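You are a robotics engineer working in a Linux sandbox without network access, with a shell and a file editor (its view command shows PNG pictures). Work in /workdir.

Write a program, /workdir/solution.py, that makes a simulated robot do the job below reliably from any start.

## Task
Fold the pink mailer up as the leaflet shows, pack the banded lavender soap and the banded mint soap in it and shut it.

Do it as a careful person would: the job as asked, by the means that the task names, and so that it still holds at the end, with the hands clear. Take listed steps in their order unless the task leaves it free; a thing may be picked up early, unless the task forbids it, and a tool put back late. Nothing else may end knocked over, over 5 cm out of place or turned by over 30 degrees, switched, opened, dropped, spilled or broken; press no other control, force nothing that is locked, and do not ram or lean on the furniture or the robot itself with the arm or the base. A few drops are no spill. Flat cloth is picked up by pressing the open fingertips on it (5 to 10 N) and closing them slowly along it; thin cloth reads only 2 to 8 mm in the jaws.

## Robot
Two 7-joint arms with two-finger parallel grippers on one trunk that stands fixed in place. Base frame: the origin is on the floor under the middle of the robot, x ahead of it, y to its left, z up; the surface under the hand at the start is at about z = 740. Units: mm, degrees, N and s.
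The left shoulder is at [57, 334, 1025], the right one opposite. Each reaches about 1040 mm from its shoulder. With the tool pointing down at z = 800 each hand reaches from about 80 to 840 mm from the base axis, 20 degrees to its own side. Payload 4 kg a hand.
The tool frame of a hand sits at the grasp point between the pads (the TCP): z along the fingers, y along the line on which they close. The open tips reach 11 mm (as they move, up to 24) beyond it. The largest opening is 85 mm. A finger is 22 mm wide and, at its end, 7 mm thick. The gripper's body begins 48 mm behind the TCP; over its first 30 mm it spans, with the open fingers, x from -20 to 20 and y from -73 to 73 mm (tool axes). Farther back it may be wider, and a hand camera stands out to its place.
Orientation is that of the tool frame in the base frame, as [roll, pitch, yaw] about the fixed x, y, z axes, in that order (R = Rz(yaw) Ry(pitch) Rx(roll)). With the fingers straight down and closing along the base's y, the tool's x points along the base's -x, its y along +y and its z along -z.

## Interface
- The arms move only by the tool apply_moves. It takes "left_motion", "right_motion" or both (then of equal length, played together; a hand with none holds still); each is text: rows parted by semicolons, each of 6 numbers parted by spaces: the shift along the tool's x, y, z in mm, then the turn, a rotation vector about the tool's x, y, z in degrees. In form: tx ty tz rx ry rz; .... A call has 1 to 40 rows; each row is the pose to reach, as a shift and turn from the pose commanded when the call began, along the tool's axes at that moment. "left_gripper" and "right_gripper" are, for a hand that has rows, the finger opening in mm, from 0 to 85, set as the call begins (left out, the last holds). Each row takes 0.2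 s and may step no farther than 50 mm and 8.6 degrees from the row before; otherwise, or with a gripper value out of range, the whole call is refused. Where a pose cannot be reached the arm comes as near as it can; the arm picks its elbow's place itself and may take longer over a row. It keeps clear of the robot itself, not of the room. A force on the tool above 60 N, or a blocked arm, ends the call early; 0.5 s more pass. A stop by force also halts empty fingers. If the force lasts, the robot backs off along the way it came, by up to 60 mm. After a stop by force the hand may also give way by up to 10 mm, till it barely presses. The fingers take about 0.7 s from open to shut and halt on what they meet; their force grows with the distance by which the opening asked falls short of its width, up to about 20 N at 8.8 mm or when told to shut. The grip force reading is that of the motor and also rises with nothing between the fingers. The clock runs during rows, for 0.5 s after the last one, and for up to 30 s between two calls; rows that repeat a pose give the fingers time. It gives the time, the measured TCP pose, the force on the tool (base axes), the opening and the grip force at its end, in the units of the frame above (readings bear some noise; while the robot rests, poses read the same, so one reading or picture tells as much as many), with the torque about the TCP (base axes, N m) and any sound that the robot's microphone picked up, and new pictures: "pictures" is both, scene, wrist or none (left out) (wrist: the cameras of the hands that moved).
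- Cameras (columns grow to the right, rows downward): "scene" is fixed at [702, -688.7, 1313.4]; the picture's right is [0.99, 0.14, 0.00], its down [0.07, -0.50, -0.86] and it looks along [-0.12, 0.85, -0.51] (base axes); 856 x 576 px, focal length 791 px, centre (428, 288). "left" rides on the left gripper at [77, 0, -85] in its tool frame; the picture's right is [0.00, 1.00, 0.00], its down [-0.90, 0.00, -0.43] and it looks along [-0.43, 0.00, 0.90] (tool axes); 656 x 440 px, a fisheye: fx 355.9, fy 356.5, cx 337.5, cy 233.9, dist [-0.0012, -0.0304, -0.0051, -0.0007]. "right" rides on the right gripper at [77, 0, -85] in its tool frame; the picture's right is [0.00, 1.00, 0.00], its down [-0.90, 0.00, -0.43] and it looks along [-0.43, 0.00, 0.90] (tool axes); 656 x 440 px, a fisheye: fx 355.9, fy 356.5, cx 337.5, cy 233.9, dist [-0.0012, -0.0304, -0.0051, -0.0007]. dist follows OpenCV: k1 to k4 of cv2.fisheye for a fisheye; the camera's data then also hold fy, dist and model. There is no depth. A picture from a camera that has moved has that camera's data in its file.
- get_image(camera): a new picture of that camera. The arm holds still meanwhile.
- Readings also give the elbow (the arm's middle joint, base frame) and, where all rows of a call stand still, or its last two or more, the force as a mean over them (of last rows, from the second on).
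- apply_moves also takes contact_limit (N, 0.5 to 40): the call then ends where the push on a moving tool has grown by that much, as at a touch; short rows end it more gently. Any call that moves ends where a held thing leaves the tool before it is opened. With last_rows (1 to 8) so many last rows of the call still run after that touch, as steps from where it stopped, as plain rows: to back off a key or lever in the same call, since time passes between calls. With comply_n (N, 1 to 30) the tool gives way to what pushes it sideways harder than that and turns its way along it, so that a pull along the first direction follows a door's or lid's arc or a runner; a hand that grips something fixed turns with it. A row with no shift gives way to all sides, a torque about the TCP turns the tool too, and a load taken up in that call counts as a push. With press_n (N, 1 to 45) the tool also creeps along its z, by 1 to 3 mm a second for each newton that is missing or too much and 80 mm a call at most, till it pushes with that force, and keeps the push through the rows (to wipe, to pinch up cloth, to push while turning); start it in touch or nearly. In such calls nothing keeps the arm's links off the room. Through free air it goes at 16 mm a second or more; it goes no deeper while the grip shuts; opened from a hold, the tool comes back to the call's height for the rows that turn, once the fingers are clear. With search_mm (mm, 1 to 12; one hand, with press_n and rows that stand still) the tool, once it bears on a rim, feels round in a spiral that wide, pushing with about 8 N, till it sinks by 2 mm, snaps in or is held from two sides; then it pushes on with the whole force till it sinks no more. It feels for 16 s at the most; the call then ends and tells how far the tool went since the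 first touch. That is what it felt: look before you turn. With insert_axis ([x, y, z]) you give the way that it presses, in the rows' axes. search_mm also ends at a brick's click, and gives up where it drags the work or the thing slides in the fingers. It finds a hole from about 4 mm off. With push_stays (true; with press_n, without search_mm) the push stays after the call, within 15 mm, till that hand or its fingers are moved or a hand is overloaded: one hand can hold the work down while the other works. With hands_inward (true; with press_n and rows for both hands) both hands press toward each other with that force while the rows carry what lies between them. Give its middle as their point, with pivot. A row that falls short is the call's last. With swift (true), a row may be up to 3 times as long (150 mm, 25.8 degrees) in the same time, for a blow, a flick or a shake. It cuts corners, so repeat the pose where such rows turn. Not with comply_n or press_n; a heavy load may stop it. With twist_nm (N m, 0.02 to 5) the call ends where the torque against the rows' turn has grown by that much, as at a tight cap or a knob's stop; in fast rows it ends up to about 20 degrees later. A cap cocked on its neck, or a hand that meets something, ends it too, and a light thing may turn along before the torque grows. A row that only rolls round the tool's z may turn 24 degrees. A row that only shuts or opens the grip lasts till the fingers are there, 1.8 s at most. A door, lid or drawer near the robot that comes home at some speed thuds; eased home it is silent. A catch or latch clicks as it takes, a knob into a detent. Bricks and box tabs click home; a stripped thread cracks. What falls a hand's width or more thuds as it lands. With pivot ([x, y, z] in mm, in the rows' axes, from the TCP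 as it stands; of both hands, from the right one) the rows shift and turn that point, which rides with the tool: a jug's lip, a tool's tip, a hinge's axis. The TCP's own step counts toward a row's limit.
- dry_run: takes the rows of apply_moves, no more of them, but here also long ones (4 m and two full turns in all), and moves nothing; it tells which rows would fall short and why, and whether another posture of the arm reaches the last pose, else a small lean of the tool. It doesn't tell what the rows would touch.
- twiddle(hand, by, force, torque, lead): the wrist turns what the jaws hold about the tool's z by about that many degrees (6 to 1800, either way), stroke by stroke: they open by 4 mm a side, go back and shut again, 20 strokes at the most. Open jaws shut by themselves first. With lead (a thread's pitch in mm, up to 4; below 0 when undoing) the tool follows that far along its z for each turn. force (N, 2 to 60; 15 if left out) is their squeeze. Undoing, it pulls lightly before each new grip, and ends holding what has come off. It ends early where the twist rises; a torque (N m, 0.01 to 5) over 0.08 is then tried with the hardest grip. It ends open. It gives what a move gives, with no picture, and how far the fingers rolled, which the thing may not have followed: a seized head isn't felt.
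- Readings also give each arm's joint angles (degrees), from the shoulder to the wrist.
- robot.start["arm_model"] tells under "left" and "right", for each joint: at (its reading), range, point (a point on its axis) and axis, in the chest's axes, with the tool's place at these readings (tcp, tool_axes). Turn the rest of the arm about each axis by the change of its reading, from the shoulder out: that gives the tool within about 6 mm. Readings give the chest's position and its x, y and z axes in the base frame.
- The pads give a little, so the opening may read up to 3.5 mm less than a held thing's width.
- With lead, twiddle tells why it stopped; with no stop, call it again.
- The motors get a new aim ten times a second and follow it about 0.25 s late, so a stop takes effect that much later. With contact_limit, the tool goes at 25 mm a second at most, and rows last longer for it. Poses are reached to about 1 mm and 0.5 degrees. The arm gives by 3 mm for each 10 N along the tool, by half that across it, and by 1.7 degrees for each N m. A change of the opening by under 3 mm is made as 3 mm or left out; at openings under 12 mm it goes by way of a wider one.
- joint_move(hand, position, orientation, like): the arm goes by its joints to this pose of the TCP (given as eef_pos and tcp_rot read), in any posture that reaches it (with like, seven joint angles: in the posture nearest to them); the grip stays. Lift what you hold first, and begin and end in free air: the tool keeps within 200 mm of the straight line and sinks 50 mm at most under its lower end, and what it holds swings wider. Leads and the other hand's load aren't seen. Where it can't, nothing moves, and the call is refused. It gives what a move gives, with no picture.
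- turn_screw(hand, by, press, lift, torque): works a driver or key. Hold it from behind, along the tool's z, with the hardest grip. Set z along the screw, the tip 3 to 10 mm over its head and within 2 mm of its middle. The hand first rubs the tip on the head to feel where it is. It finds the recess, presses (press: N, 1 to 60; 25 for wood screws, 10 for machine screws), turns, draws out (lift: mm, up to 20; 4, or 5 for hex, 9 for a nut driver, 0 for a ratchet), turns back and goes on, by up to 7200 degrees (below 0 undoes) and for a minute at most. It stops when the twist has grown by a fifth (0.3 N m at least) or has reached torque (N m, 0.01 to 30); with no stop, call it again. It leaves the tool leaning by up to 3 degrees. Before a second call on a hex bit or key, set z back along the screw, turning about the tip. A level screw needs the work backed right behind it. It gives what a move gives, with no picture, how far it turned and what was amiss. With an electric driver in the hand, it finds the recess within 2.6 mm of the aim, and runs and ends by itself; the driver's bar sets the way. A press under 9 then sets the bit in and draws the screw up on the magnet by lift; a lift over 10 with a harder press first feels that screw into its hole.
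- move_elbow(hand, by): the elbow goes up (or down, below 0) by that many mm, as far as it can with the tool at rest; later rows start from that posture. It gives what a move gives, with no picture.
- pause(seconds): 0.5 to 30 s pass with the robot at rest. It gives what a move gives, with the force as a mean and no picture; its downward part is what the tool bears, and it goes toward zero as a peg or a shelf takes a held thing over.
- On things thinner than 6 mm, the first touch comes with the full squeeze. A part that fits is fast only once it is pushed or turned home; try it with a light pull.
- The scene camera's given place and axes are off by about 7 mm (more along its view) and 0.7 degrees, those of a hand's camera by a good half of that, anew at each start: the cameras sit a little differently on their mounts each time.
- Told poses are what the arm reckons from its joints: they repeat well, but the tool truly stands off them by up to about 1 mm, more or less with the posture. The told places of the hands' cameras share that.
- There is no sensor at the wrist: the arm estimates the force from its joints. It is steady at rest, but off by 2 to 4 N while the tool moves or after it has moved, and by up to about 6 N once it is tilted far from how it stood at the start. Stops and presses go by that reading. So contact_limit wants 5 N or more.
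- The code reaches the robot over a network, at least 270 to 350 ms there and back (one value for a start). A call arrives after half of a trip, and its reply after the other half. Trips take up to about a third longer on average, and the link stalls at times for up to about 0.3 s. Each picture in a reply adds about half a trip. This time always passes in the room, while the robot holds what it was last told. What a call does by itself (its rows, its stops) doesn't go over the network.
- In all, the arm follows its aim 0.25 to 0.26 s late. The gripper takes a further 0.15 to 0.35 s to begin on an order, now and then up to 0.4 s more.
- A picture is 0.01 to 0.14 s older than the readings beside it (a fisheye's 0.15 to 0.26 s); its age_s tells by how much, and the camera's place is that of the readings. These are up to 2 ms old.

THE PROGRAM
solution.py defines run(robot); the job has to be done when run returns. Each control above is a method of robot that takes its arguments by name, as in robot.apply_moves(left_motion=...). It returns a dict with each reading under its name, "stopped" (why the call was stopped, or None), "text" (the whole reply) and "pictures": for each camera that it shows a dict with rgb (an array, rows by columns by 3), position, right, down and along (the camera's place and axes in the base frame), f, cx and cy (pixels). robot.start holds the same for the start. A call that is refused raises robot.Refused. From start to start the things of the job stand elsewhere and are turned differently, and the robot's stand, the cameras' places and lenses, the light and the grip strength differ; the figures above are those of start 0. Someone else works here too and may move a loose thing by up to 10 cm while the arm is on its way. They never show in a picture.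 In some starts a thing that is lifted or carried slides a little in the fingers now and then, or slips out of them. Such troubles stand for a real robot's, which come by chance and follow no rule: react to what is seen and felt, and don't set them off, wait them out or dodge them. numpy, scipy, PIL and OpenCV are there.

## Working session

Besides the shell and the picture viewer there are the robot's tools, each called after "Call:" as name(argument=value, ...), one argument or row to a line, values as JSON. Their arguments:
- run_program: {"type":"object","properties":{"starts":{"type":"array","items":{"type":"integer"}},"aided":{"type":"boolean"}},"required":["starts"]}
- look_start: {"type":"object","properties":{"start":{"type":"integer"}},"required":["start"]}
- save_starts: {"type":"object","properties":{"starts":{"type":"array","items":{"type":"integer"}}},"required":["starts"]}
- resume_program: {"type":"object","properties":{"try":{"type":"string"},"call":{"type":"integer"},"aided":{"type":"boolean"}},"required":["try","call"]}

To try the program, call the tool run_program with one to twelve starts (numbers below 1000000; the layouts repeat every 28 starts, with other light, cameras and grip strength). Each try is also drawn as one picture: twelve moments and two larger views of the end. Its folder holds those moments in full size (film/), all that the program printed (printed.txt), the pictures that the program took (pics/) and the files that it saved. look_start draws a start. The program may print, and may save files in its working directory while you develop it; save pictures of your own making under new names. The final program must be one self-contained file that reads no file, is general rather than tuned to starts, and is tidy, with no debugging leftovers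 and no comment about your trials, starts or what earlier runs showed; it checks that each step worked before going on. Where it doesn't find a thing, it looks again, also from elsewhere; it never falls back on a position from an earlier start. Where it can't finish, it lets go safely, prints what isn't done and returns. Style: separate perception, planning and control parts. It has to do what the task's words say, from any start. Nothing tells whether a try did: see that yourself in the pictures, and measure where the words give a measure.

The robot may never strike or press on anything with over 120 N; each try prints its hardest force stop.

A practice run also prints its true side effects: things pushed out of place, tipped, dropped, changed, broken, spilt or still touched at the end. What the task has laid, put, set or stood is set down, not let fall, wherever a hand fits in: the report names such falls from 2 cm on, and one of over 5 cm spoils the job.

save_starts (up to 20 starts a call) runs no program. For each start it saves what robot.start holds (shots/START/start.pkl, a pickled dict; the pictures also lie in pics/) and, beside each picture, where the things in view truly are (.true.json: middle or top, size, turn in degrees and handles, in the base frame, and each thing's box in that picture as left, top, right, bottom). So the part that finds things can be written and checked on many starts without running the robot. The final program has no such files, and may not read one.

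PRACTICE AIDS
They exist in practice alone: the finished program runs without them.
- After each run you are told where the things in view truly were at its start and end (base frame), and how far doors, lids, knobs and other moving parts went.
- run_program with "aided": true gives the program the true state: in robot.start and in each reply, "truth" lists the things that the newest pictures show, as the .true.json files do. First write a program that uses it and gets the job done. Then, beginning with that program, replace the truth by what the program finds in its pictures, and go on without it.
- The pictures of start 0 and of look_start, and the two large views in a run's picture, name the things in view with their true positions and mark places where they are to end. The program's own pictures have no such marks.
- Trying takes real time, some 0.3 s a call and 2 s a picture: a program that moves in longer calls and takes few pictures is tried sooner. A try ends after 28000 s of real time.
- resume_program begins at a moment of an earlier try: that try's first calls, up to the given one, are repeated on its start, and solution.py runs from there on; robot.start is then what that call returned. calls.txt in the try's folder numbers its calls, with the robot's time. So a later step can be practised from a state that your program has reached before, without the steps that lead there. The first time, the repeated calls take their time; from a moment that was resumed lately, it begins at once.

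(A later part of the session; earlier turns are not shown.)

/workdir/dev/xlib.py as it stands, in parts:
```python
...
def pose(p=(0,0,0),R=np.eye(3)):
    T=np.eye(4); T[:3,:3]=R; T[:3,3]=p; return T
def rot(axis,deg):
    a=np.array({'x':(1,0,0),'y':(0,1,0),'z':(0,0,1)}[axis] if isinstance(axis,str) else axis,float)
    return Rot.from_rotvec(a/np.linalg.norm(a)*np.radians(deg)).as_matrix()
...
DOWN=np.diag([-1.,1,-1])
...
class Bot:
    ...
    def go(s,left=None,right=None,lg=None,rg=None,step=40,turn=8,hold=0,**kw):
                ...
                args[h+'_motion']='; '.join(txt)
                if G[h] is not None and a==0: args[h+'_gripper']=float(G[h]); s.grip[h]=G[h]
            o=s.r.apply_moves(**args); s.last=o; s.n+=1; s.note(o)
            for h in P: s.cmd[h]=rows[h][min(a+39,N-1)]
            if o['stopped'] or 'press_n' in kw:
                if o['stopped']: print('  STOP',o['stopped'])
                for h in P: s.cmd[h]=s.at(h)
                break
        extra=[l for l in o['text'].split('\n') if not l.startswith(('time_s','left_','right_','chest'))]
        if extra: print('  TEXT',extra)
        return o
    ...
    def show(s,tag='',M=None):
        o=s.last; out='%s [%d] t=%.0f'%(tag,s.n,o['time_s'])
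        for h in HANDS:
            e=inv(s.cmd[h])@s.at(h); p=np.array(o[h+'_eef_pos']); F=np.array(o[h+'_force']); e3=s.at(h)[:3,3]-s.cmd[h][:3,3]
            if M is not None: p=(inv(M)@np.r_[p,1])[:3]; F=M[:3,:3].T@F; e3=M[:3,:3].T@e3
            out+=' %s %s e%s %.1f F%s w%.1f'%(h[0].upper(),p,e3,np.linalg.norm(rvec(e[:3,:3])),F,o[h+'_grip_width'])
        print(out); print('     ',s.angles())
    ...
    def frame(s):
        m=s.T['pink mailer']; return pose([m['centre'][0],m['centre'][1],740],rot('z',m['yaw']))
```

View /workdir/tmp/a.png

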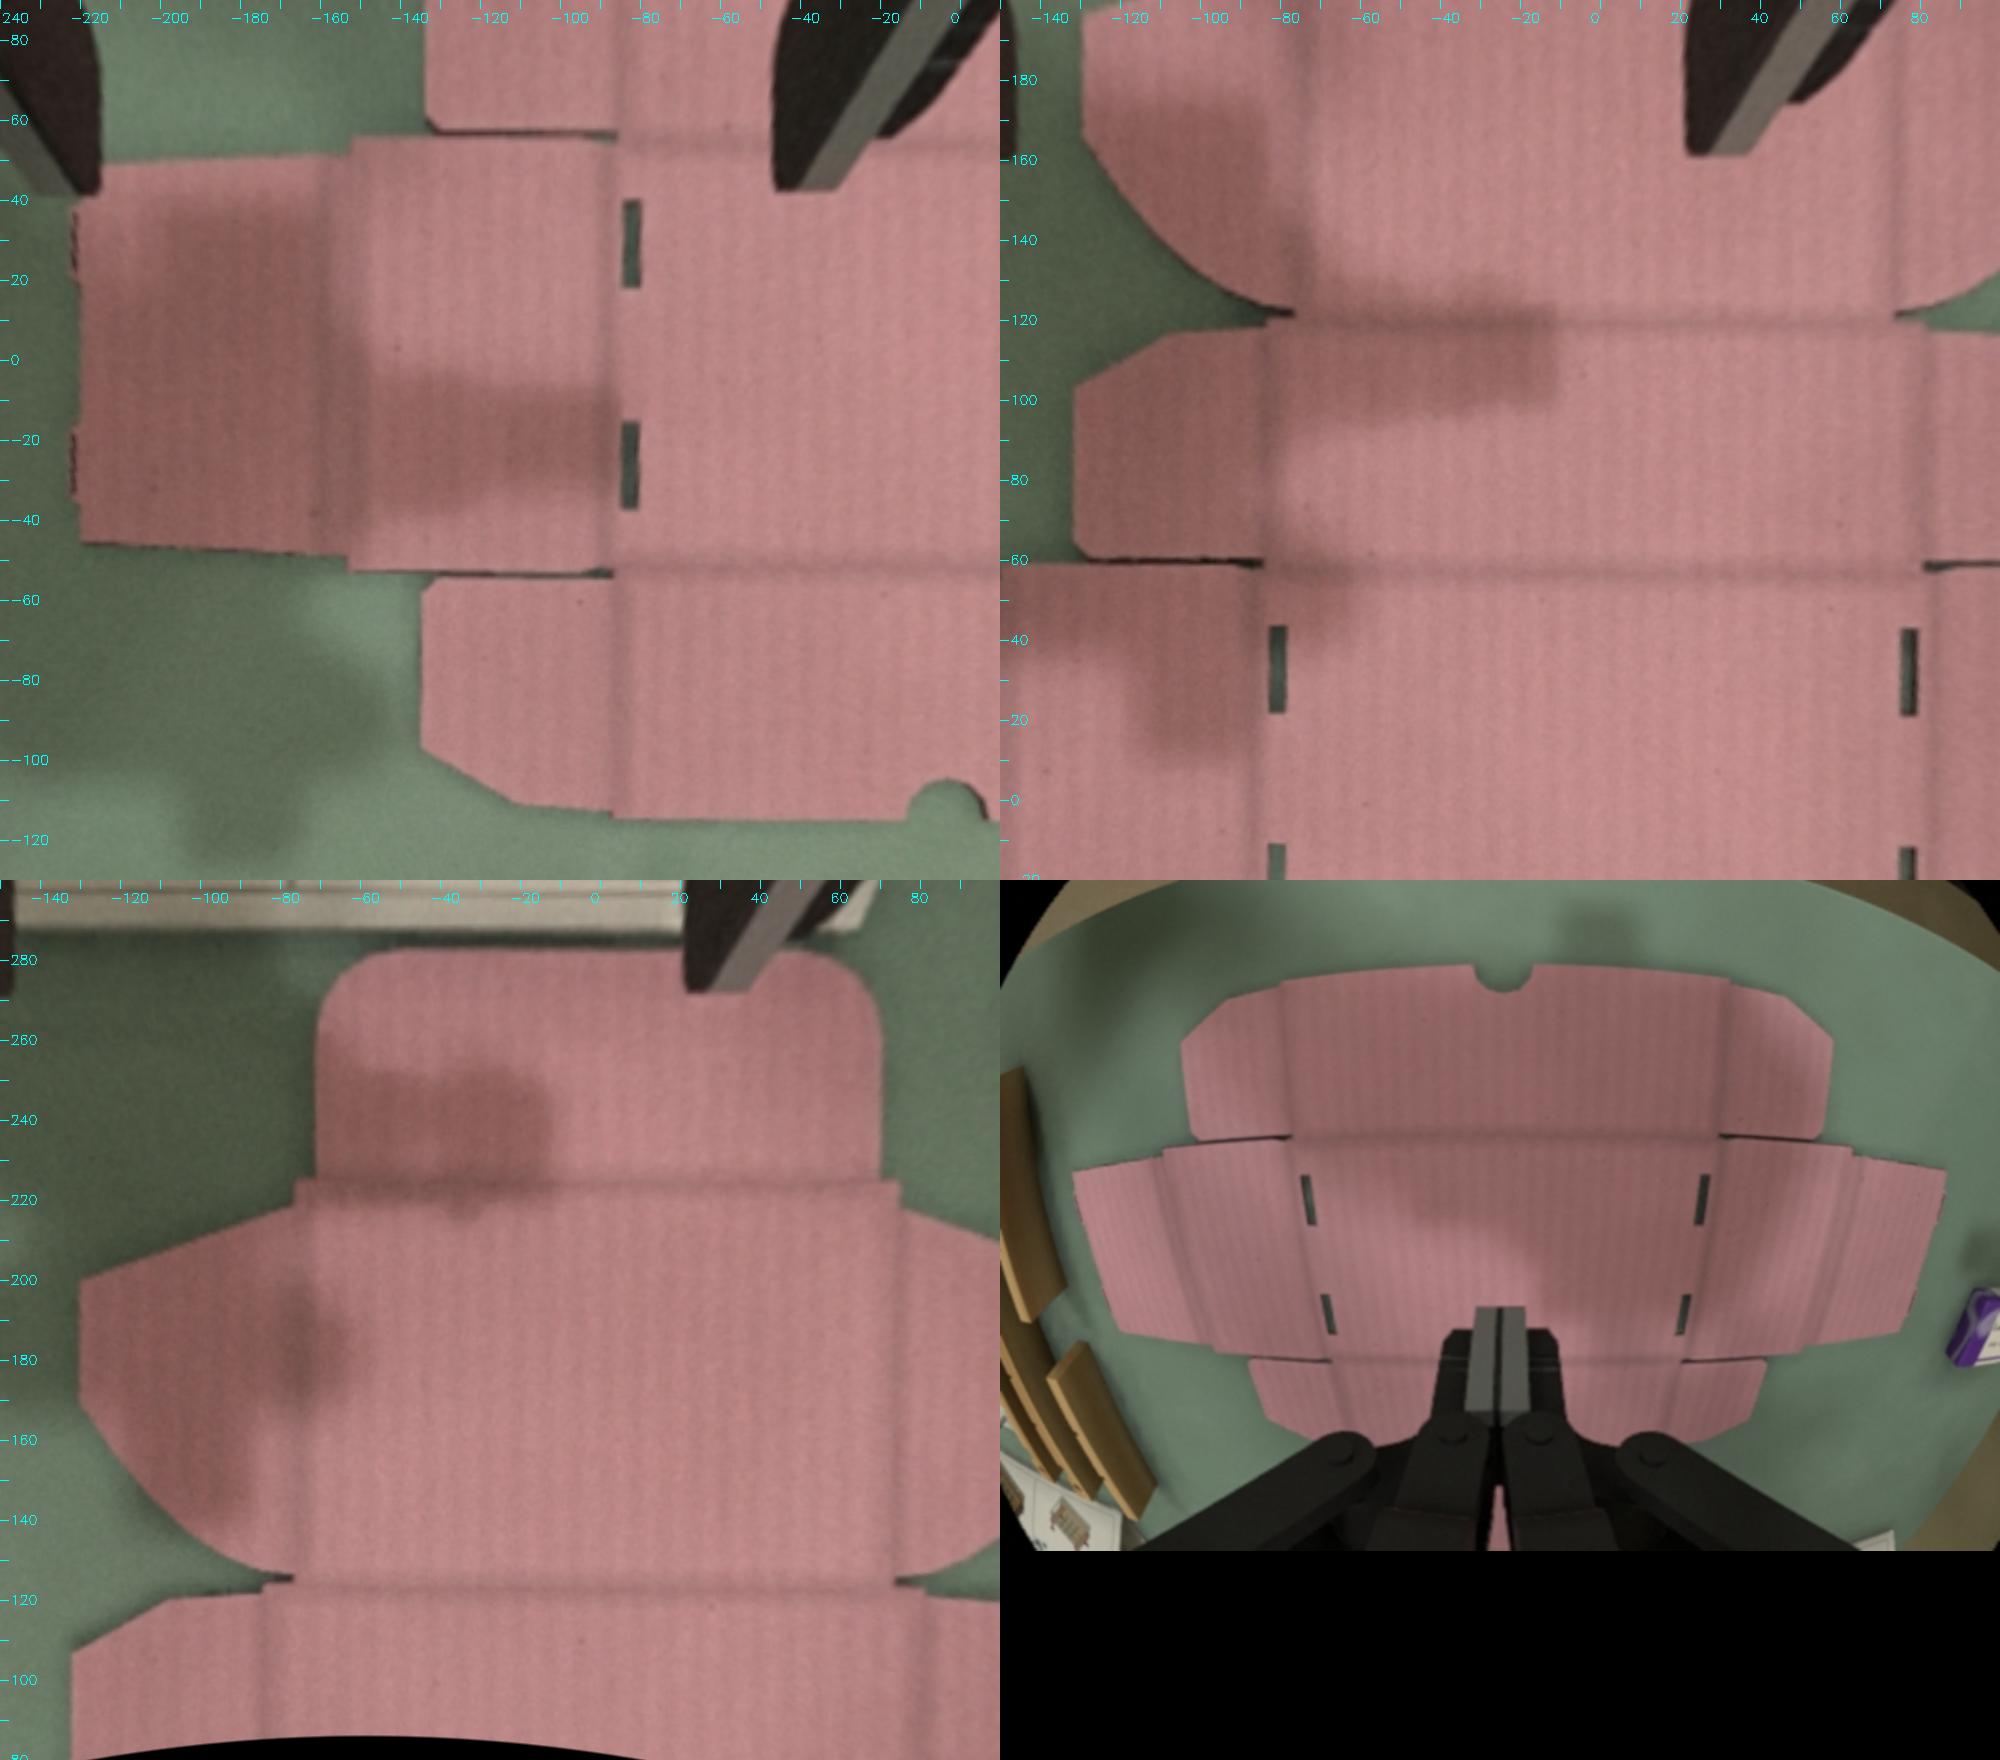

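```bash
cd /workdir; sed -i "s/('time_s','left_','right_','chest')/('time_s','left_','right_','chest','left joints allow','right joints allow')/" dev/xlib.py
cat > dev/e2.py <<'E'
def run(robot):
    b=Bot(robot); M=pose([403,-70,740],rot('z',-88.3)); b.show('start',M)
    TIP=pose((0,0,-23.7))
    def P(x,y,z,yaw=0,R=np.eye(3),off=(0,0,0)): return M@pose((x,y,z),R@rot('z',90+yaw)@DOWN)@pose(-np.array(off))@TIP
    lean=rot('y',-20)
    b.go(left=P(-50,30,60,-90,lean),right=P(50,-135,60),lg=0,rg=0); b.show('over',M)
    b.go(left=P(-50,30,3,-90,lean,off=(11,0,0)),right=P(50,-135,10)); b.go(left=P(-50,30,0,-90,lean,off=(11,0,0)),hold=2); b.show('hold',M)
    def edge(th,pre,dz=0):
        t=np.radians(th); L=64.5
        return P(50,-54-L*np.cos(t)-1.5*np.sin(t)+pre,1.5+L*np.sin(t)-1.5*np.cos(t)+0.3+dz,off=(-11,0,0))
    b.go(right=edge(0,-4)); b.show('near',M)
    for pre in (-1,0,0.7,1.4):
        b.go(right=edge(0,pre),hold=1); b.show('pre %.1f'%pre,M)
    for a0,a1 in ((0,10),(10,20),(20,30),(30,45)):
        b.go(right=[edge(t,1.4,-1.5*min(t/20,1)) for t in np.arange(a0+2.5,a1+.1,2.5)],pictures='wrist' if a1 in(20,45) else 'none'); b.show('arc %d'%a1,M)
    b.go(right=edge(45,-25,-10),hold=3,pictures='both'); b.show('released',M)
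    b.go(right=edge(45,-25,-10),hold=20,pictures='wrist'); b.show('released',M)
E
./mk dev/xlib.py dev/e2.py
```

```text
(no output)
```

Call:
run_program(
  starts=[2],
  aided=true,
)

```text
start 2: the program ran to its end; ended at 27 s after 14 calls; force stops 0; side effects: mailer is still touched; picture: runs/004_start2/film.png
truly, at the start (base frame, mm): pink mailer middle [403.0, -70.0, 741.0], turned -88.0 degrees; banded lavender soap middle [446.0, 253.0, 749.0], turned 87.0 degrees; pink mailer inside top [407.0, -70.0, 743.0], turned -88.0 degrees; banded mint soap middle [686.0, -225.0, 749.0], turned 72.0 degrees; short mould wall middle [540.0, -337.0, 761.0], turned 180.0 degrees; long mould wall middle [485.0, -393.0, 761.0], turned 180.0 degrees; long mould wall middle [485.0, -445.0, 761.0], turned 180.0 degrees; short mould wall middle [365.0, -337.0, 761.0], turned 180.0 degrees; pink mailer right inner wall middle [408.0, -262.0, 741.0], turned to 0.0 degrees (shut 90.0, open 0.0); pink mailer right wall top middle [407.0, -227.0, 741.0], turned to 0.0 degrees (shut 90.0, open 0.0); pink mailer right back ear middle [491.0, -177.0, 741.0], turned to 0.0 degrees (shut 90.0, open 0.0); pink mailer right lid wing middle [577.0, -166.0, 741.0], turned to 0.0 degrees (shut 90.0, open 0.0); pink mailer right outer wall middle [406.0, -191.0, 741.0], turned to -0.0 degrees (shut 90.0, open 0.0); pink mailer left inner wall middle [398.0, 122.0, 741.0], turned to 0.0 degrees (shut 90.0, open 0.0); pink mailer left wall top middle [399.0, 87.0, 741.0], turned to 0.0 degrees (shut 90.0, open 0.0); pink mailer left outer wall middle [400.0, 51.0, 741.0], turned to -0.0 degrees (shut 90.0, open 0.0)
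truly, at the end (base frame, mm): pink mailer middle [404.0, -70.0, 741.0], turned -88.0 degrees; banded lavender soap middle [446.0, 253.0, 749.0], turned 87.0 degrees; pink mailer inside top [408.0, -70.0, 743.0], turned -88.0 degrees; banded mint soap middle [686.0, -225.0, 749.0], turned 72.0 degrees; pink mailer back wall middle [491.0, -67.0, 741.0], turned to 0.0 degrees (shut 90.0, open 0.0); pink mailer left outer wall middle [400.0, 51.0, 741.0], turned to 0.0 degrees (shut 90.0, open 0.0); pink mailer left back ear middle [486.0, 41.0, 741.0], turned to 0.0 degrees (shut 90.0, open 0.0); pink mailer front wall middle [318.0, -73.0, 742.0], turned to 0.3 degrees (shut 90.0, open 0.0); pink mailer right front ear middle [323.0, -182.0, 742.0], turned to 0.0 degrees (shut 90.0, open 0.0); pink mailer left wall top middle [399.0, 87.0, 742.0], turned to -0.0 degrees (shut 90.0, open 0.0); pink mailer left front ear middle [315.0, 36.0, 742.0], turned to 0.0 degrees (shut 90.0, open 0.0); pink mailer left inner wall middle [398.0, 122.0, 742.0], turned to -0.0 degrees (shut 90.0, open 0.0); pink mailer lid middle [575.0, -64.0, 742.0], turned to -0.0 degrees (shut 90.0, open 0.0); pink mailer left lid wing middle [572.0, 36.0, 741.0], turned to 0.0 degrees (shut 90.0, open 0.0); pink mailer right outer wall middle [408.0, -191.0, 742.0], turned to 0.0 degrees (shut 90.0, open 0.0); pink mailer right back ear middle [493.0, -176.0, 742.0], turned to 0.0 degrees (shut 90.0, open 0.0)
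truly, parts that move: pink mailer right inner wall turns from 90 (shut) to 0 (open) degrees: 0 at the start, 0 to 0 on the way, 0 at the end; pink mailer right wall top turns from 90 (shut) to 0 (open) degrees: 0 at the start, 0 to 0 on the way, 0 at the end; pink mailer right back ear turns from 90 (shut) to 0 (open) degrees: 0 at the start, 0 to 0 on the way, 0 at the end; pink mailer right lid wing turns from 90 (shut) to 0 (open) degrees: 0 at the start, 0 to 0 on the way, 0 at the end; pink mailer right outer wall turns from 90 (shut) to 0 (open) degrees: -0 at the start, -0 to -0 on the way, 0 at the end; pink mailer left inner wall turns from 90 (shut) to 0 (open) degrees: 0 at the start, 0 to 0 on the way, -0 at the end; pink mailer left wall top turns from 90 (shut) to 0 (open) degrees: 0 at the start, 0 to 0 on the way, -0 at the end; pink mailer left outer wall turns from 90 (shut) to 0 (open) degrees: -0 at the start, -0 to -0 on the way, 0 at the end
70.0, 741.0] y-88.0 t0 
over [1] t=3 L [-58.2  29.9  82.4] e[-0.1 -0.1  0.1] 0.2 F[-0.2 -2.1  0.6] w0.0 R [  50.  -135.6   83.3] e[-0.  -0.6 -0.4] 0.2 F[0.4 1.9 0.4] w0.0
      [403.0, -70.0, 741.0] y-88.0 t0 
hold [3] t=6 L [-48.1  29.5  29.1] e[-0.4 -0.5  3.1] 0.3 F[-0.3 -2.5  6.1] w0.0 R [  50.6 -135.2   34.2] e[ 0.6 -0.2  0.5] 0.2 F[-1.6  1.4  1.8] w0.0
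      [403.0, -70.0, 741.0] y-88.0 t0 
near [4] t=7 L [-48.1  29.5  29.1] e[-0.4 -0.5  3.1] 0.3 F[-0.3 -2.4  6.2] w0.0 R [  50.  -134.2   24.1] e[ 0.  -0.7  0.1] 0.2 F[ 1.6  0.7 -1.5] w0.0
      [403.0, -70.0, 741.0] y-88.0 t0 
pre -1.0 [5] t=8 L [-48.1  29.5  29.1] e[-0.4 -0.5  3.1] 0.3 F[-0.5 -2.8  6.2] w0.0 R [  50.5 -130.8   24. ] e[ 0.5 -0.3  0. ] 0.2 F[-1.3  1.5 -0.3] w0.0
      [403.0, -70.0, 741.0] y-88.0 t0 
pre 0.0 [6] t=10 L [-48.1  29.5  29.1] e[-0.4 -0.5  3.1] 0.3 F[-0.4 -2.8  6.1] w0.0 R [  50.2 -129.7   24.2] e[ 0.2 -0.2  0.2] 0.2 F[0.6 0.4 0.6] w0.0
      [403.0, -70.0, 741.0] y-88.0 t0 
pre 0.7 [7] t=11 L [-48.1  29.7  29.1] e[-0.4 -0.3  3.1] 0.3 F[-0.3 -2.5  5.8] w0.0 R [  50.  -129.3   24.2] e[-0.  -0.5  0.2] 0.2 F[1.2 0.1 0.1] w0.0
      [403.0, -70.0, 741.0] y-88.0 t0 
pre 1.4 [8] t=12 L [-48.1  30.2  28.9] e[-0.4  0.2  2.9] 0.3 F[ 0.1 -1.8  5.7] w0.0 R [  50.3 -128.3   24.2] e[ 0.3 -0.2  0.2] 0.2 F[-0.1 -0.9 -0.2] w0.0
      [404.0, -70.0, 741.0] y-88.0 t0 
arc 10 [9] t=14 L [-48.1  30.2  28.9] e[-0.4  0.2  2.9] 0.3 F[ 0.1 -1.6  5.6] w0.0 R [  50.1 -127.8   34.9] e[ 0.1 -0.5  0.4] 0.2 F[0.6 1.1 1. ] w0.0
      [404.0, -70.0, 741.0] y-88.0 t0 
arc 20 [10] t=15 L [-48.1  30.2  28.9] e[-0.4  0.2  2.9] 0.3 F[ 0.2 -1.6  5.6] w0.0 R [  50.  -124.2   44.7] e[0.  0.5 0. ] 0.2 F[-0.3  1.2 -0.6] w0.0
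      [404.0, -70.0, 741.0] y-88.0 t0 
arc 30 [11] t=17 L [-48.1  30.2  28.9] e[-0.4  0.2  2.9] 0.3 F[-0.2 -1.7  6. ] w0.0 R [  50.2 -120.2   54.6] e[ 0.2 -0.  -0.4] 0.2 F[-0.3 -0.2  0.8] w0.0
      [404.0, -70.0, 741.0] y-88.0 t0 
arc 45 [12] t=19 L [-48.1  30.2  28.9] e[-0.4  0.2  2.9] 0.3 F[ 0.  -1.9  5.7] w0.0 R [  50.2 -110.1   69.1] e[0.2 0.1 0.6] 0.2 F[ 1.7  0.3 -0.3] w0.0
      [404.0, -70.0, 741.0] y-88.0 t0 
released [13] t=21 L [-48.1  30.2  28.9] e[-0.4  0.2  2.9] 0.3 F[-0.1 -1.9  6. ] w0.0 R [  49.9 -136.6   60.4] e[-0.1  0.   0.4] 0.2 F[0.9 2.7 2.9] w0.0
      [404.0, -70.0, 741.0] y-88.0 t0 
released [14] t=26 L [-48.1  30.2  28.9] e[-0.4  0.2  2.9] 0.3 F[-0.1 -1.7  5.8] w0.0 R [  49.9 -136.6   60.4] e[-0.1  0.   0.4] 0.2 F[1.  2.8 2.9] w0.0
      [404.0, -70.0, 741.0] y-88.0 t0
```

```bash
cd /workdir; cat > dev/mont.py <<'E'
#!/usr/bin/env python3
"""mont.py run cols scale glob...  -> tmp/a.png"""
import sys,glob,cv2,numpy as np,os
run=sys.argv[1]; cols=int(sys.argv[2]); W=int(sys.argv[3])
d=sorted(glob.glob('/workdir/runs/%s*'%run))[-1] if run!='last' else max(glob.glob('/workdir/runs/*'),key=os.path.getmtime)
fs=[]
for g in sys.argv[4:]:
    if ':' in g:
        g,a,b=g.split(':'); fs+=sorted(glob.glob(d+'/'+g))[int(a) if a else None:int(b) if b else None]
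    else: fs+=sorted(glob.glob(d+'/'+g))
H=int(W*0.672); ims=[]
for f in fs:
    im=cv2.imread(f); h,w=im.shape[:2]; k=min(W/w,H/h); im=cv2.resize(im,(int(w*k),int(h*k)),interpolation=cv2.INTER_AREA if k<1 else cv2.INTER_CUBIC)
    im=cv2.copyMakeBorder(im,0,H-im.shape[0],0,W-im.shape[1],0)
    ims.append(cv2.putText(im,os.path.basename(f)[:-4],(4,16),0,0.55,(0,255,255),1))
ims+=[0*ims[0]]*(-len(ims)%cols)
cv2.imwrite('/workdir/tmp/a.png',np.vstack([np.hstack(ims[i:i+cols]) for i in range(0,len(ims),cols)]))
print(d,len(fs))
E
chmod +x dev/mont.py; dev/mont.py last 2 640 'pics/*right.png:1:3' 'pics/*scene.png:1:' 'film/06*'
```

```text
/workdir/runs/004_start2 4
```

View /workdir/tmp/a.png

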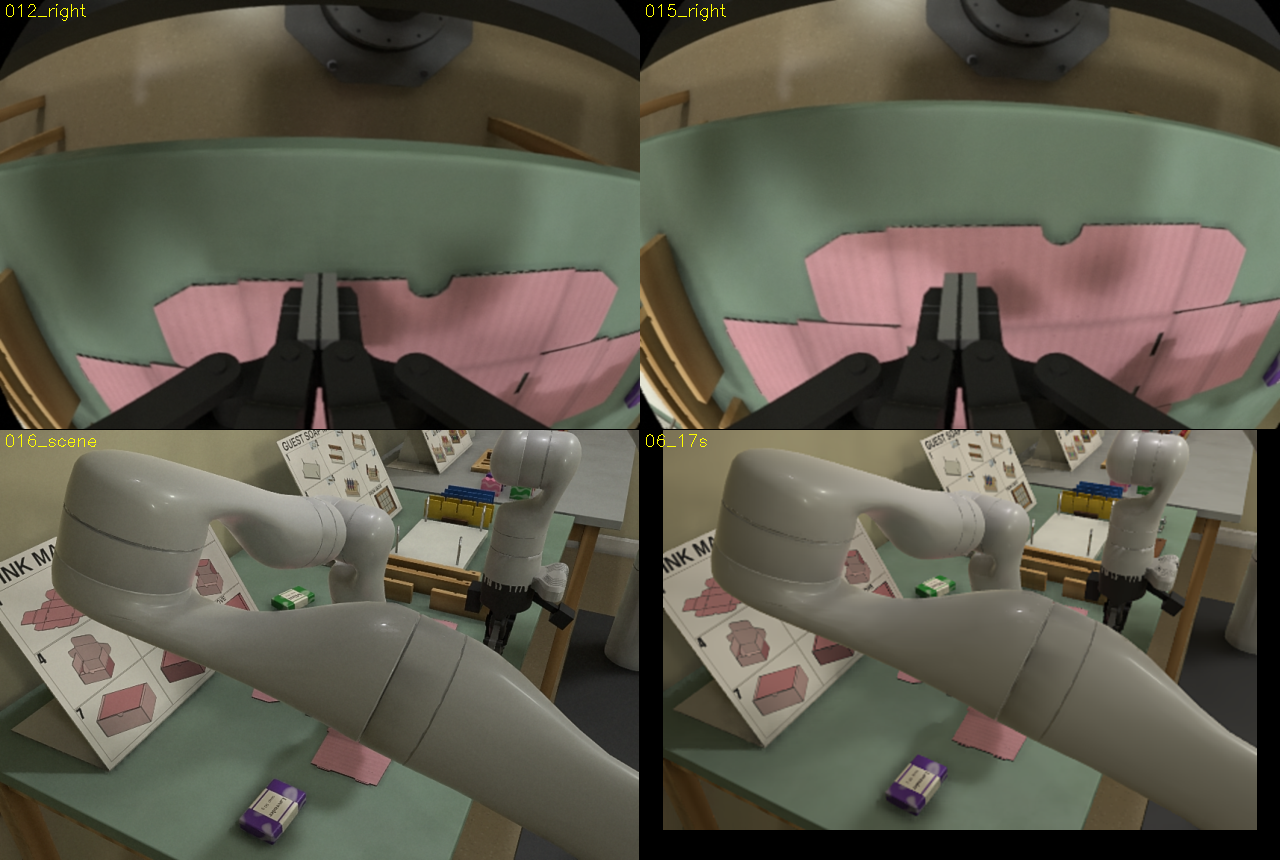

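```bash
cd /workdir; cat > dev/e2.py <<'E'
def run(robot):
    b=Bot(robot); M=pose([403,-70,740],rot('z',-88.3))
    TIP=pose((0,0,-23.7))
    def P(x,y,z,yaw=0,R=np.eye(3),off=(0,0,0)): return M@pose((x,y,z),R@rot('z',90+yaw)@DOWN)@pose(-np.array(off))@TIP
    lean=rot('y',-20)
    b.go(left=P(-50,30,60,-90,lean),right=P(50,-135,60),lg=0,rg=0,pictures='wrist')
    b.go(left=P(-50,30,3,-90,lean,off=(11,0,0)),right=P(50,-135,10)); b.go(left=P(-50,30,-4,-90,lean,off=(11,0,0)),hold=2); b.show('hold',M)
    def edge(th,pre,dz=0):
        t=np.radians(th); L=64.5
        return P(50,-54-L*np.cos(t)-1.5*np.sin(t)+pre,1.5+L*np.sin(t)-1.5*np.cos(t)+0.3+dz,off=(-11,0,0))
    for pre in (2.5,4):
        b.go(right=[edge(0,-4,10),edge(0,-4)]); b.go(right=edge(0,pre),step=2); b.show('pre %.1f'%pre,M)
        for a0,a1 in ((0,3),(3,10),(10,20),(20,30),(30,45)):
            b.go(right=[edge(t,pre) for t in np.linspace(a0,a1,5)[1:]]); b.show('arc %d'%a1,M)
        b.go(right=edge(45,-35,-10),hold=3); b.show('released',M)
        if b.T['pink mailer front wall']['now']>3: break
    b.go(right=edge(45,-35,-10),hold=20,pictures='wrist'); b.show('released',M)
E
./mk dev/xlib.py dev/e2.py
```

```text
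(no output)
```

Call:
run_program(
  starts=[2],
  aided=true,
)

```text
start 2: the program ran to its end; ended at 38 s after 20 calls; force stops 0; side effects: mailer is still touched; picture: runs/005_start2/film.png
truly, at the start (base frame, mm): pink mailer middle [403.0, -70.0, 741.0], turned -88.0 degrees; banded lavender soap middle [446.0, 253.0, 749.0], turned 87.0 degrees; pink mailer inside top [407.0, -70.0, 743.0], turned -88.0 degrees; banded mint soap middle [686.0, -225.0, 749.0], turned 72.0 degrees; short mould wall middle [540.0, -337.0, 761.0], turned 180.0 degrees; long mould wall middle [485.0, -393.0, 761.0], turned 180.0 degrees; long mould wall middle [485.0, -445.0, 761.0], turned 180.0 degrees; short mould wall middle [365.0, -337.0, 761.0], turned 180.0 degrees; pink mailer right inner wall middle [408.0, -262.0, 741.0], turned to 0.0 degrees (shut 90.0, open 0.0); pink mailer right wall top middle [407.0, -227.0, 741.0], turned to 0.0 degrees (shut 90.0, open 0.0); pink mailer right back ear middle [491.0, -177.0, 741.0], turned to 0.0 degrees (shut 90.0, open 0.0); pink mailer right lid wing middle [577.0, -166.0, 741.0], turned to 0.0 degrees (shut 90.0, open 0.0); pink mailer right outer wall middle [406.0, -191.0, 741.0], turned to -0.0 degrees (shut 90.0, open 0.0); pink mailer left inner wall middle [398.0, 122.0, 741.0], turned to 0.0 degrees (shut 90.0, open 0.0); pink mailer left wall top middle [399.0, 87.0, 741.0], turned to 0.0 degrees (shut 90.0, open 0.0); pink mailer left outer wall middle [400.0, 51.0, 741.0], turned to -0.0 degrees (shut 90.0, open 0.0)
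truly, at the end (base frame, mm): pink mailer middle [405.0, -71.0, 741.0], turned -87.0 degrees; banded lavender soap middle [446.0, 253.0, 749.0], turned 87.0 degrees; pink mailer inside top [409.0, -71.0, 743.0], turned -87.0 degrees; banded mint soap middle [686.0, -225.0, 749.0], turned 72.0 degrees; pink mailer back wall middle [492.0, -67.0, 741.0], turned to 0.0 degrees (shut 90.0, open 0.0); pink mailer left outer wall middle [400.0, 50.0, 741.0], turned to 0.0 degrees (shut 90.0, open 0.0); pink mailer left back ear middle [485.0, 41.0, 742.0], turned to 0.0 degrees (shut 90.0, open 0.0); pink mailer front wall middle [319.0, -75.0, 742.0], turned to 1.1 degrees (shut 90.0, open 0.0); pink mailer right front ear middle [325.0, -184.0, 742.0], turned to 0.0 degrees (shut 90.0, open 0.0); pink mailer left wall top middle [398.0, 85.0, 742.0], turned to -0.0 degrees (shut 90.0, open 0.0); pink mailer left front ear middle [315.0, 34.0, 742.0], turned to 0.0 degrees (shut 90.0, open 0.0); pink mailer left inner wall middle [397.0, 121.0, 742.0], turned to -0.0 degrees (shut 90.0, open 0.0); pink mailer lid middle [576.0, -64.0, 742.0], turned to -0.0 degrees (shut 90.0, open 0.0); pink mailer left lid wing middle [572.0, 37.0, 741.0], turned to 0.0 degrees (shut 90.0, open 0.0); pink mailer right back ear middle [495.0, -176.0, 742.0], turned to 0.0 degrees (shut 90.0, open 0.0); pink mailer right outer wall middle [411.0, -192.0, 742.0], turned to 0.0 degrees (shut 90.0, open 0.0)
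truly, parts that move: pink mailer right inner wall turns from 90 (shut) to 0 (open) degrees: 0 at the start, 0 to 0 on the way, 0 at the end; pink mailer right wall top turns from 90 (shut) to 0 (open) degrees: 0 at the start, 0 to 0 on the way, 0 at the end; pink mailer right back ear turns from 90 (shut) to 0 (open) degrees: 0 at the start, 0 to 0 on the way, 0 at the end; pink mailer right lid wing turns from 90 (shut) to 0 (open) degrees: 0 at the start, 0 to 0 on the way, 0 at the end; pink mailer right outer wall turns from 90 (shut) to 0 (open) degrees: -0 at the start, -0 to -0 on the way, 0 at the end; pink mailer left inner wall turns from 90 (shut) to 0 (open) degrees: 0 at the start, 0 to 0 on the way, -0 at the end; pink mailer left wall top turns from 90 (shut) to 0 (open) degrees: 0 at the start, 0 to 0 on the way, -0 at the end; pink mailer left outer wall turns from 90 (shut) to 0 (open) degrees: -0 at the start, -0 to -0 on the way, 0 at the end
 10 [7] t=13 L [-47.8  30.4  28.5] e[-0.   0.4  6.5] 0.3 F[-2.5 -2.1 13.2] w0.0 R [  50.  -126.4   34.8] e[-0.  -0.2 -0.4] 0.2 F[-0.1  2.1  0. ] w0.0
      [404.0, -71.0, 741.0] y-88.0 t0 FW=1
arc 20 [8] t=14 L [-47.7  30.4  28.5] e[0.1 0.4 6.5] 0.3 F[-2.3 -2.3 13.1] w0.0 R [  50.  -123.6   45.8] e[-0.  -0.  -0.4] 0.2 F[-0.2  1.1  0.2] w0.0
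      [404.0, -71.0, 741.0] y-88.0 t0 FW=1
arc 30 [9] t=16 L [-47.7  30.4  28.5] e[0.1 0.4 6.5] 0.3 F[-2.3 -2.2 13. ] w0.0 R [  50.  -119.    56.8] e[-0.   0.1  0.3] 0.2 F[0.  1.1 0.5] w0.0
      [404.0, -71.0, 741.0] y-88.0 t0 FW=1
arc 45 [10] t=18 L [-47.7  30.4  28.5] e[0.1 0.4 6.5] 0.3 F[-2.3 -2.3 13.1] w0.0 R [  50.2 -109.1   70.4] e[0.2 0.  0.4] 0.2 F[ 0.8 -1.1 -0.6] w0.0
      [404.0, -71.0, 741.0] y-88.0 t0 FW=1
released [11] t=20 L [-47.7  30.4  28.5] e[0.1 0.4 6.5] 0.3 F[-2.1 -2.2 12.9] w0.0 R [  49.9 -146.4   60.1] e[-0.1  0.2  0.1] 0.2 F[-0.8  0.5 -0.2] w0.0
      [404.0, -71.0, 741.0] y-88.0 t0 FW=1
pre 4.0 [13] t=22 L [-47.6  30.6  28.5] e[0.2 0.6 6.5] 0.3 F[-2.  -1.9 12.9] w0.0 R [  51.  -127.3   23.6] e[ 1.  -1.8 -0.4] 0.3 F[-0.4 -0.8  0.5] w0.0
      [405.0, -71.0, 741.0] y-88.0 t0 
arc 3 [14] t=24 L [-47.6  30.7  28.5] e[0.2 0.7 6.5] 0.3 F[-1.7 -1.8 12.8] w0.0 R [  50.5 -127.4   26.8] e[ 0.5 -1.9 -0.6] 0.3 F[ 0.8 -2.9 -0.7] w0.0
      [405.0, -71.0, 741.0] y-88.0 t0 FW=2
arc 10 [15] t=26 L [-47.5  30.8  28.5] e[0.3 0.8 6.5] 0.4 F[-1.8 -1.5 12.7] w0.0 R [  50.  -125.2   35. ] e[ 0.  -0.5 -0.2] 0.2 F[-1.9  0.4  1.6] w0.0
      [405.0, -71.0, 741.0] y-87.0 t0 FW=1
arc 20 [16] t=27 L [-47.5  30.8  28.5] e[0.3 0.8 6.5] 0.4 F[-1.7 -1.6 13. ] w0.0 R [  50.2 -121.4   46.2] e[0.2 0.7 0. ] 0.2 F[-0.5  1.5  0.4] w0.0
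      [405.0, -71.0, 741.0] y-87.0 t0 FW=1
arc 30 [17] t=29 L [-47.5  30.8  28.5] e[0.3 0.8 6.5] 0.4 F[-1.8 -1.3 12.8] w0.0 R [  50.1 -118.2   56.5] e[ 0.1 -0.6  0. ] 0.2 F[ 0.6 -1.1  2.6] w0.0
      [405.0, -71.0, 741.0] y-87.0 t0 FW=1
arc 45 [18] t=31 L [-47.5  30.8  28.5] e[0.3 0.8 6.5] 0.4 F[-1.8 -1.8 12.8] w0.0 R [  49.5 -107.4   70.4] e[-0.5  0.3  0.4] 0.2 F[1.1 1.2 0.8] w0.0
      [405.0, -71.0, 741.0] y-87.0 t0 FW=1
released [19] t=33 L [-47.5  30.8  28.5] e[0.3 0.8 6.5] 0.4 F[-1.5 -1.6 12.9] w0.0 R [  50.  -146.3   60.5] e[-0.   0.3  0.5] 0.2 F[0.5 1.2 1. ] w0.0
      [405.0, -71.0, 741.0] y-87.0 t0 FW=1
released [20] t=38 L [-47.4  30.8  28.5] e[0.4 0.8 6.5] 0.4 F[-1.7 -1.4 12.6] w0.0 R [  50.1 -146.4   60.5] e[0.1 0.3 0.5] 0.2 F[0.4 1.2 1. ] w0.0
      [405.0, -71.0, 741.0] y-87.0 t0 FW=1
```

```bash
cd /workdir; cat > dev/e2.py <<'E'
def run(robot):
    b=Bot(robot); M=pose([403,-70,740],rot('z',-88.3))
    TIP=pose((0,0,-23.7))
    def P(x,y,z,yaw=0,R=np.eye(3),off=(0,0,0)): return M@pose((x,y,z),R@rot('z',90+yaw)@DOWN)@pose(-np.array(off))@TIP
    lean=rot('y',-20)
    b.go(left=P(25,40,60,-90,lean),right=P(25,-135,60),lg=0,rg=0,pictures='wrist')
    b.go(left=P(25,40,3,-90,lean,off=(11,0,0)),right=P(25,-135,10)); b.go(left=P(25,40,-6,-90,lean,off=(11,0,0)),hold=2); b.show('hold',M)
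    def edge(th,pre,dz=0):
        t=np.radians(th); L=64.5-pre
        return P(25,-54-L*np.cos(t)-1.5*np.sin(t),1.5+L*np.sin(t)-1.5*np.cos(t)+dz,off=(-11,0,0))
    for pre in (5,8):
        b.go(right=[edge(0,-4,10),edge(0,-4)]); b.go(right=edge(0,pre),step=2); b.show('pre %.1f'%pre,M)
        for a0,a1 in ((0,3),(3,10),(10,20),(20,30),(30,45)):
            b.go(right=[edge(t,pre) for t in np.linspace(a0,a1,3)[1:]]); b.show('arc %d'%a1,M)
            if b.T['pink mailer front wall']['now']<a1/3: break
        b.go(right=edge(45,-35,-10),hold=3); b.show('released',M)
        if b.T['pink mailer front wall']['now']>5: break
    b.go(right=edge(45,-35,-10),hold=20,pictures='wrist'); b.show('released',M)
E
./mk dev/xlib.py dev/e2.py
```

```text
(no output)
```

Call:
run_program(
  starts=[2],
  aided=true,
)

```text
start 2: the program ran to its end; ended at 23 s after 12 calls; force stops 0; side effects: mailer is still touched; picture: runs/006_start2/film.png
truly, at the start (base frame, mm): pink mailer middle [403.0, -70.0, 741.0], turned -88.0 degrees; banded lavender soap middle [446.0, 253.0, 749.0], turned 87.0 degrees; pink mailer inside top [407.0, -70.0, 743.0], turned -88.0 degrees; banded mint soap middle [686.0, -225.0, 749.0], turned 72.0 degrees; short mould wall middle [540.0, -337.0, 761.0], turned 180.0 degrees; long mould wall middle [485.0, -393.0, 761.0], turned 180.0 degrees; long mould wall middle [485.0, -445.0, 761.0], turned 180.0 degrees; short mould wall middle [365.0, -337.0, 761.0], turned 180.0 degrees; pink mailer right inner wall middle [408.0, -262.0, 741.0], turned to 0.0 degrees (shut 90.0, open 0.0); pink mailer right wall top middle [407.0, -227.0, 741.0], turned to 0.0 degrees (shut 90.0, open 0.0); pink mailer right back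 ear middle [491.0, -177.0, 741.0], turned to 0.0 degrees (shut 90.0, open 0.0); pink mailer right lid wing middle [577.0, -166.0, 741.0], turned to 0.0 degrees (shut 90.0, open 0.0); pink mailer right outer wall middle [406.0, -191.0, 741.0], turned to -0.0 degrees (shut 90.0, open 0.0); pink mailer left inner wall middle [398.0, 122.0, 741.0], turned to 0.0 degrees (shut 90.0, open 0.0); pink mailer left wall top middle [399.0, 87.0, 741.0], turned to 0.0 degrees (shut 90.0, open 0.0); pink mailer left outer wall middle [400.0, 51.0, 741.0], turned to -0.0 degrees (shut 90.0, open 0.0)
truly, at the end (base frame, mm): pink mailer middle [408.0, -71.0, 741.0], turned -89.0 degrees; banded lavender soap middle [446.0, 253.0, 749.0], turned 87.0 degrees; pink mailer inside top [412.0, -71.0, 743.0], turned -89.0 degrees; banded mint soap middle [686.0, -225.0, 749.0], turned 72.0 degrees; pink mailer back wall middle [494.0, -69.0, 741.0], turned to 0.0 degrees (shut 90.0, open 0.0); pink mailer right back ear middle [496.0, -178.0, 742.0], turned to 0.1 degrees (shut 90.0, open 0.0); pink mailer front wall middle [322.0, -73.0, 746.0], turned to 8.1 degrees (shut 90.0, open 0.0); pink mailer right outer wall middle [411.0, -192.0, 742.0], turned to 0.7 degrees (shut 90.0, open 0.0); pink mailer right front ear middle [326.0, -182.0, 746.0], turned to -0.0 degrees (shut 90.0, open 0.0); pink mailer right wall top middle [412.0, -228.0, 742.0], turned to -0.0 degrees (shut 90.0, open 0.0); pink mailer lid middle [579.0, -67.0, 742.0], turned to 0.1 degrees (shut 90.0, open 0.0); pink mailer left back ear middle [490.0, 40.0, 742.0], turned to 0.0 degrees (shut 90.0, open 0.0); pink mailer right lid wing middle [582.0, -168.0, 742.0], turned to 0.0 degrees (shut 90.0, open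 0.0); pink mailer left outer wall middle [405.0, 50.0, 742.0], turned to 0.6 degrees (shut 90.0, open 0.0); pink mailer left front ear middle [320.0, 36.0, 746.0], turned to -0.0 degrees (shut 90.0, open 0.0); pink mailer right inner wall middle [413.0, -263.0, 743.0], turned to -0.0 degrees (shut 90.0, open 0.0)
truly, parts that move: pink mailer right inner wall turns from 90 (shut) to 0 (open) degrees: 0 at the start, 0 to 0 on the way, -0 at the end; pink mailer right wall top turns from 90 (shut) to 0 (open) degrees: 0 at the start, 0 to 0 on the way, -0 at the end; pink mailer right back ear turns from 90 (shut) to 0 (open) degrees: 0 at the start, 0 to 0.1 on the way, 0.1 at the end; pink mailer right lid wing turns from 90 (shut) to 0 (open) degrees: 0 at the start, 0 to 0 on the way, 0 at the end; pink mailer right outer wall turns from 90 (shut) to 0 (open) degrees: -0 at the start, -0 to 0.7 on the way, 0.7 at the end; pink mailer left inner wall turns from 90 (shut) to 0 (open) degrees: 0 at the start, 0 to 0 on the way, 0 at the end; pink mailer left wall top turns from 90 (shut) to 0 (open) degrees: 0 at the start, 0 to 0 on the way, 0 at the end; pink mailer left outer wall turns from 90 (shut) to 0 (open) degrees: -0 at the start, -0 to 0.6 on the way, 0.6 at the end
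hold [3] t=6 L [27.2 39.3 28.4] e[-0.1 -0.7  8.4] 0.3 F[-4.6 -3.1 15.9] w0.0 R [  25.2 -135.5   33.7] e[ 0.2 -0.5  0. ] 0.2 F[-0.9  0.   1.5] w0.0
      [403.0, -70.0, 741.0] y-88.0 t0 
pre 5.0 [5] t=10 L [27.8 41.  28.3] e[0.6 1.  8.3] 0.5 F[-3.1 -2.4 14.7] w0.0 R [  25.  -127.1   23.8] e[ 0.  -2.6  0.1] 0.2 F[-0.3 -6.6  2.6] w0.0
      [405.0, -71.0, 741.0] y-88.0 t0 
arc 3 [6] t=11 L [27.8 41.1 28.3] e[0.6 1.1 8.3] 0.5 F[-2.9 -2.1 14.4] w0.0 R [  25.2 -127.2   26.2] e[ 0.2 -2.7 -0.6] 0.3 F[ 0.7 -5.9 -2.3] w0.0
      [405.0, -71.0, 741.0] y-88.0 t0 FW=2
arc 10 [7] t=12 L [27.8 41.1 28.4] e[0.6 1.1 8.4] 0.5 F[-2.9 -2.1 14.8] w0.0 R [  25.2 -126.9   32.6] e[ 0.2 -3.  -1.5] 0.4 F[ 0.1 -3.8 -2. ] w0.0
      [405.0, -71.0, 742.0] y-88.0 t1 FW=6
arc 20 [8] t=14 L [28.  41.5 29.2] e[0.8 1.5 9.2] 0.6 F[-2.5 -1.4 15. ] w0.0 R [  25.7 -125.    42.9] e[ 0.7 -3.6 -1.2] 0.4 F[ 1.6 -6.2 -0.7] w0.0
      [406.0, -71.0, 744.0] y-88.0 t3 BW=2 FW=9
arc 30 [9] t=15 L [28.4 42.8 29.7] e[1.2 2.8 9.7] 0.7 F[-2.5 -0.  15.5] w0.0 R [  25.7 -122.1   52.2] e[ 0.7 -4.8 -1.5] 0.8 F[ 1.  -9.1 -1. ] w0.0
      [407.0, -71.0, 746.0] y-88.0 t5 BW=4 FW=12
arc 45 [10] t=16 L [28.1 43.5 28.5] e[0.9 3.5 8.5] 0.7 F[-0.8  0.6 14. ] w0.0 R [  25.2 -108.8   66.1] e[ 0.2 -0.7 -0.1] 0.2 F[1.4 0.8 1.6] w0.0
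      [408.0, -71.0, 741.0] y-89.0 t0 FW=8
released [11] t=18 L [28.1 43.5 28.5] e[0.9 3.5 8.5] 0.7 F[-0.8  0.5 13.5] w0.0 R [  25.4 -136.5   84.6] e[ 0.4 -0.1  0.1] 0.1 F[0.8 0.2 1.2] w0.0
      [408.0, -71.0, 741.0] y-89.0 t0 FW=8
released [12] t=23 L [28.1 43.4 28.5] e[0.9 3.4 8.5] 0.7 F[-1.   0.4 13.6] w0.0 R [  25.4 -136.5   84.5] e[ 0.4 -0.1  0. ] 0.1 F[0.8 0.2 1.1] w0.0
      [408.0, -71.0, 741.0] y-89.0 t0 FW=8
```

```bash
cd /workdir; cat > dev/e2.py <<'E'
def run(robot):
    b=Bot(robot); M=pose([403,-70,740],rot('z',-88.3))
    TIP=pose((0,0,-23.7))
    def P(x,y,z,yaw=0,R=np.eye(3),off=(0,0,0)): return M@pose((x,y,z),R@rot('z',90+yaw)@DOWN)@pose(-np.array(off))@TIP
    lean=rot('x',-30)
    b.go(left=P(25,-30,60,180,lean),right=P(25,-135,60),lg=0,rg=0,pictures='wrist')
    b.go(left=P(25,-35,3,180,lean,off=(11,0,0)),right=P(25,-135,10)); b.go(left=P(25,-35,3,180,lean,off=(11,0,-0))@pose((0,0,8)),hold=2); b.show('hold',M)
    def edge(th,pre,dz=0):
        t=np.radians(th); L=64.5-pre
        return P(25,-54-L*np.cos(t)-1.5*np.sin(t),1.5+L*np.sin(t)-1.5*np.cos(t)+dz,0,rot('x',max(0,th-10)*0.6),off=(-11,0,0))
    pre=5
    b.go(right=[edge(0,-4,10),edge(0,-4)]); b.go(right=edge(0,pre),step=2); b.show('pre %.1f'%pre,M)
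    for a0,a1 in ((0,10),(10,20),(20,30),(30,45),(45,55)):
        b.go(right=[edge(t,pre) for t in np.linspace(a0,a1,3)[1:]]); b.show('arc %d'%a1,M)
    b.go(right=edge(55,-25),hold=3,pictures='wrist'); b.show('released',M)
    b.go(left=[P(25,-20,60,180,lean),P(-250,0,200,90)]); M=b.frame(); b.show('free',M)
    fw=lambda:b.T['pink mailer front wall']['now']
    def G(th,r):
        return M@pose((30,-54,1.5),rot('x',-th))@pose((0,-r,0),rot('x',90)@rot('z',0)@DOWN)@TIP
    for th in (70,90,110,130,150):
        a=fw()
        b.go(right=G(a,80),rg=25); b.go(right=G(a,35)); b.go(rg=0,hold=3); b.show('grip',M)
        b.go(right=[G(t,35) for t in np.linspace(a,th,8)[1:]],hold=1); b.show('fold %d'%th,M)
        b.go(rg=25,hold=3); b.go(right=G(th-8,80)); b.show('rel',M)
        M=b.frame()
    b.go(right=b.cmd['right'],hold=39,pictures='wrist'); b.show('later',M)
E
./mk dev/xlib.py dev/e2.py
```

```text
(no output)
```

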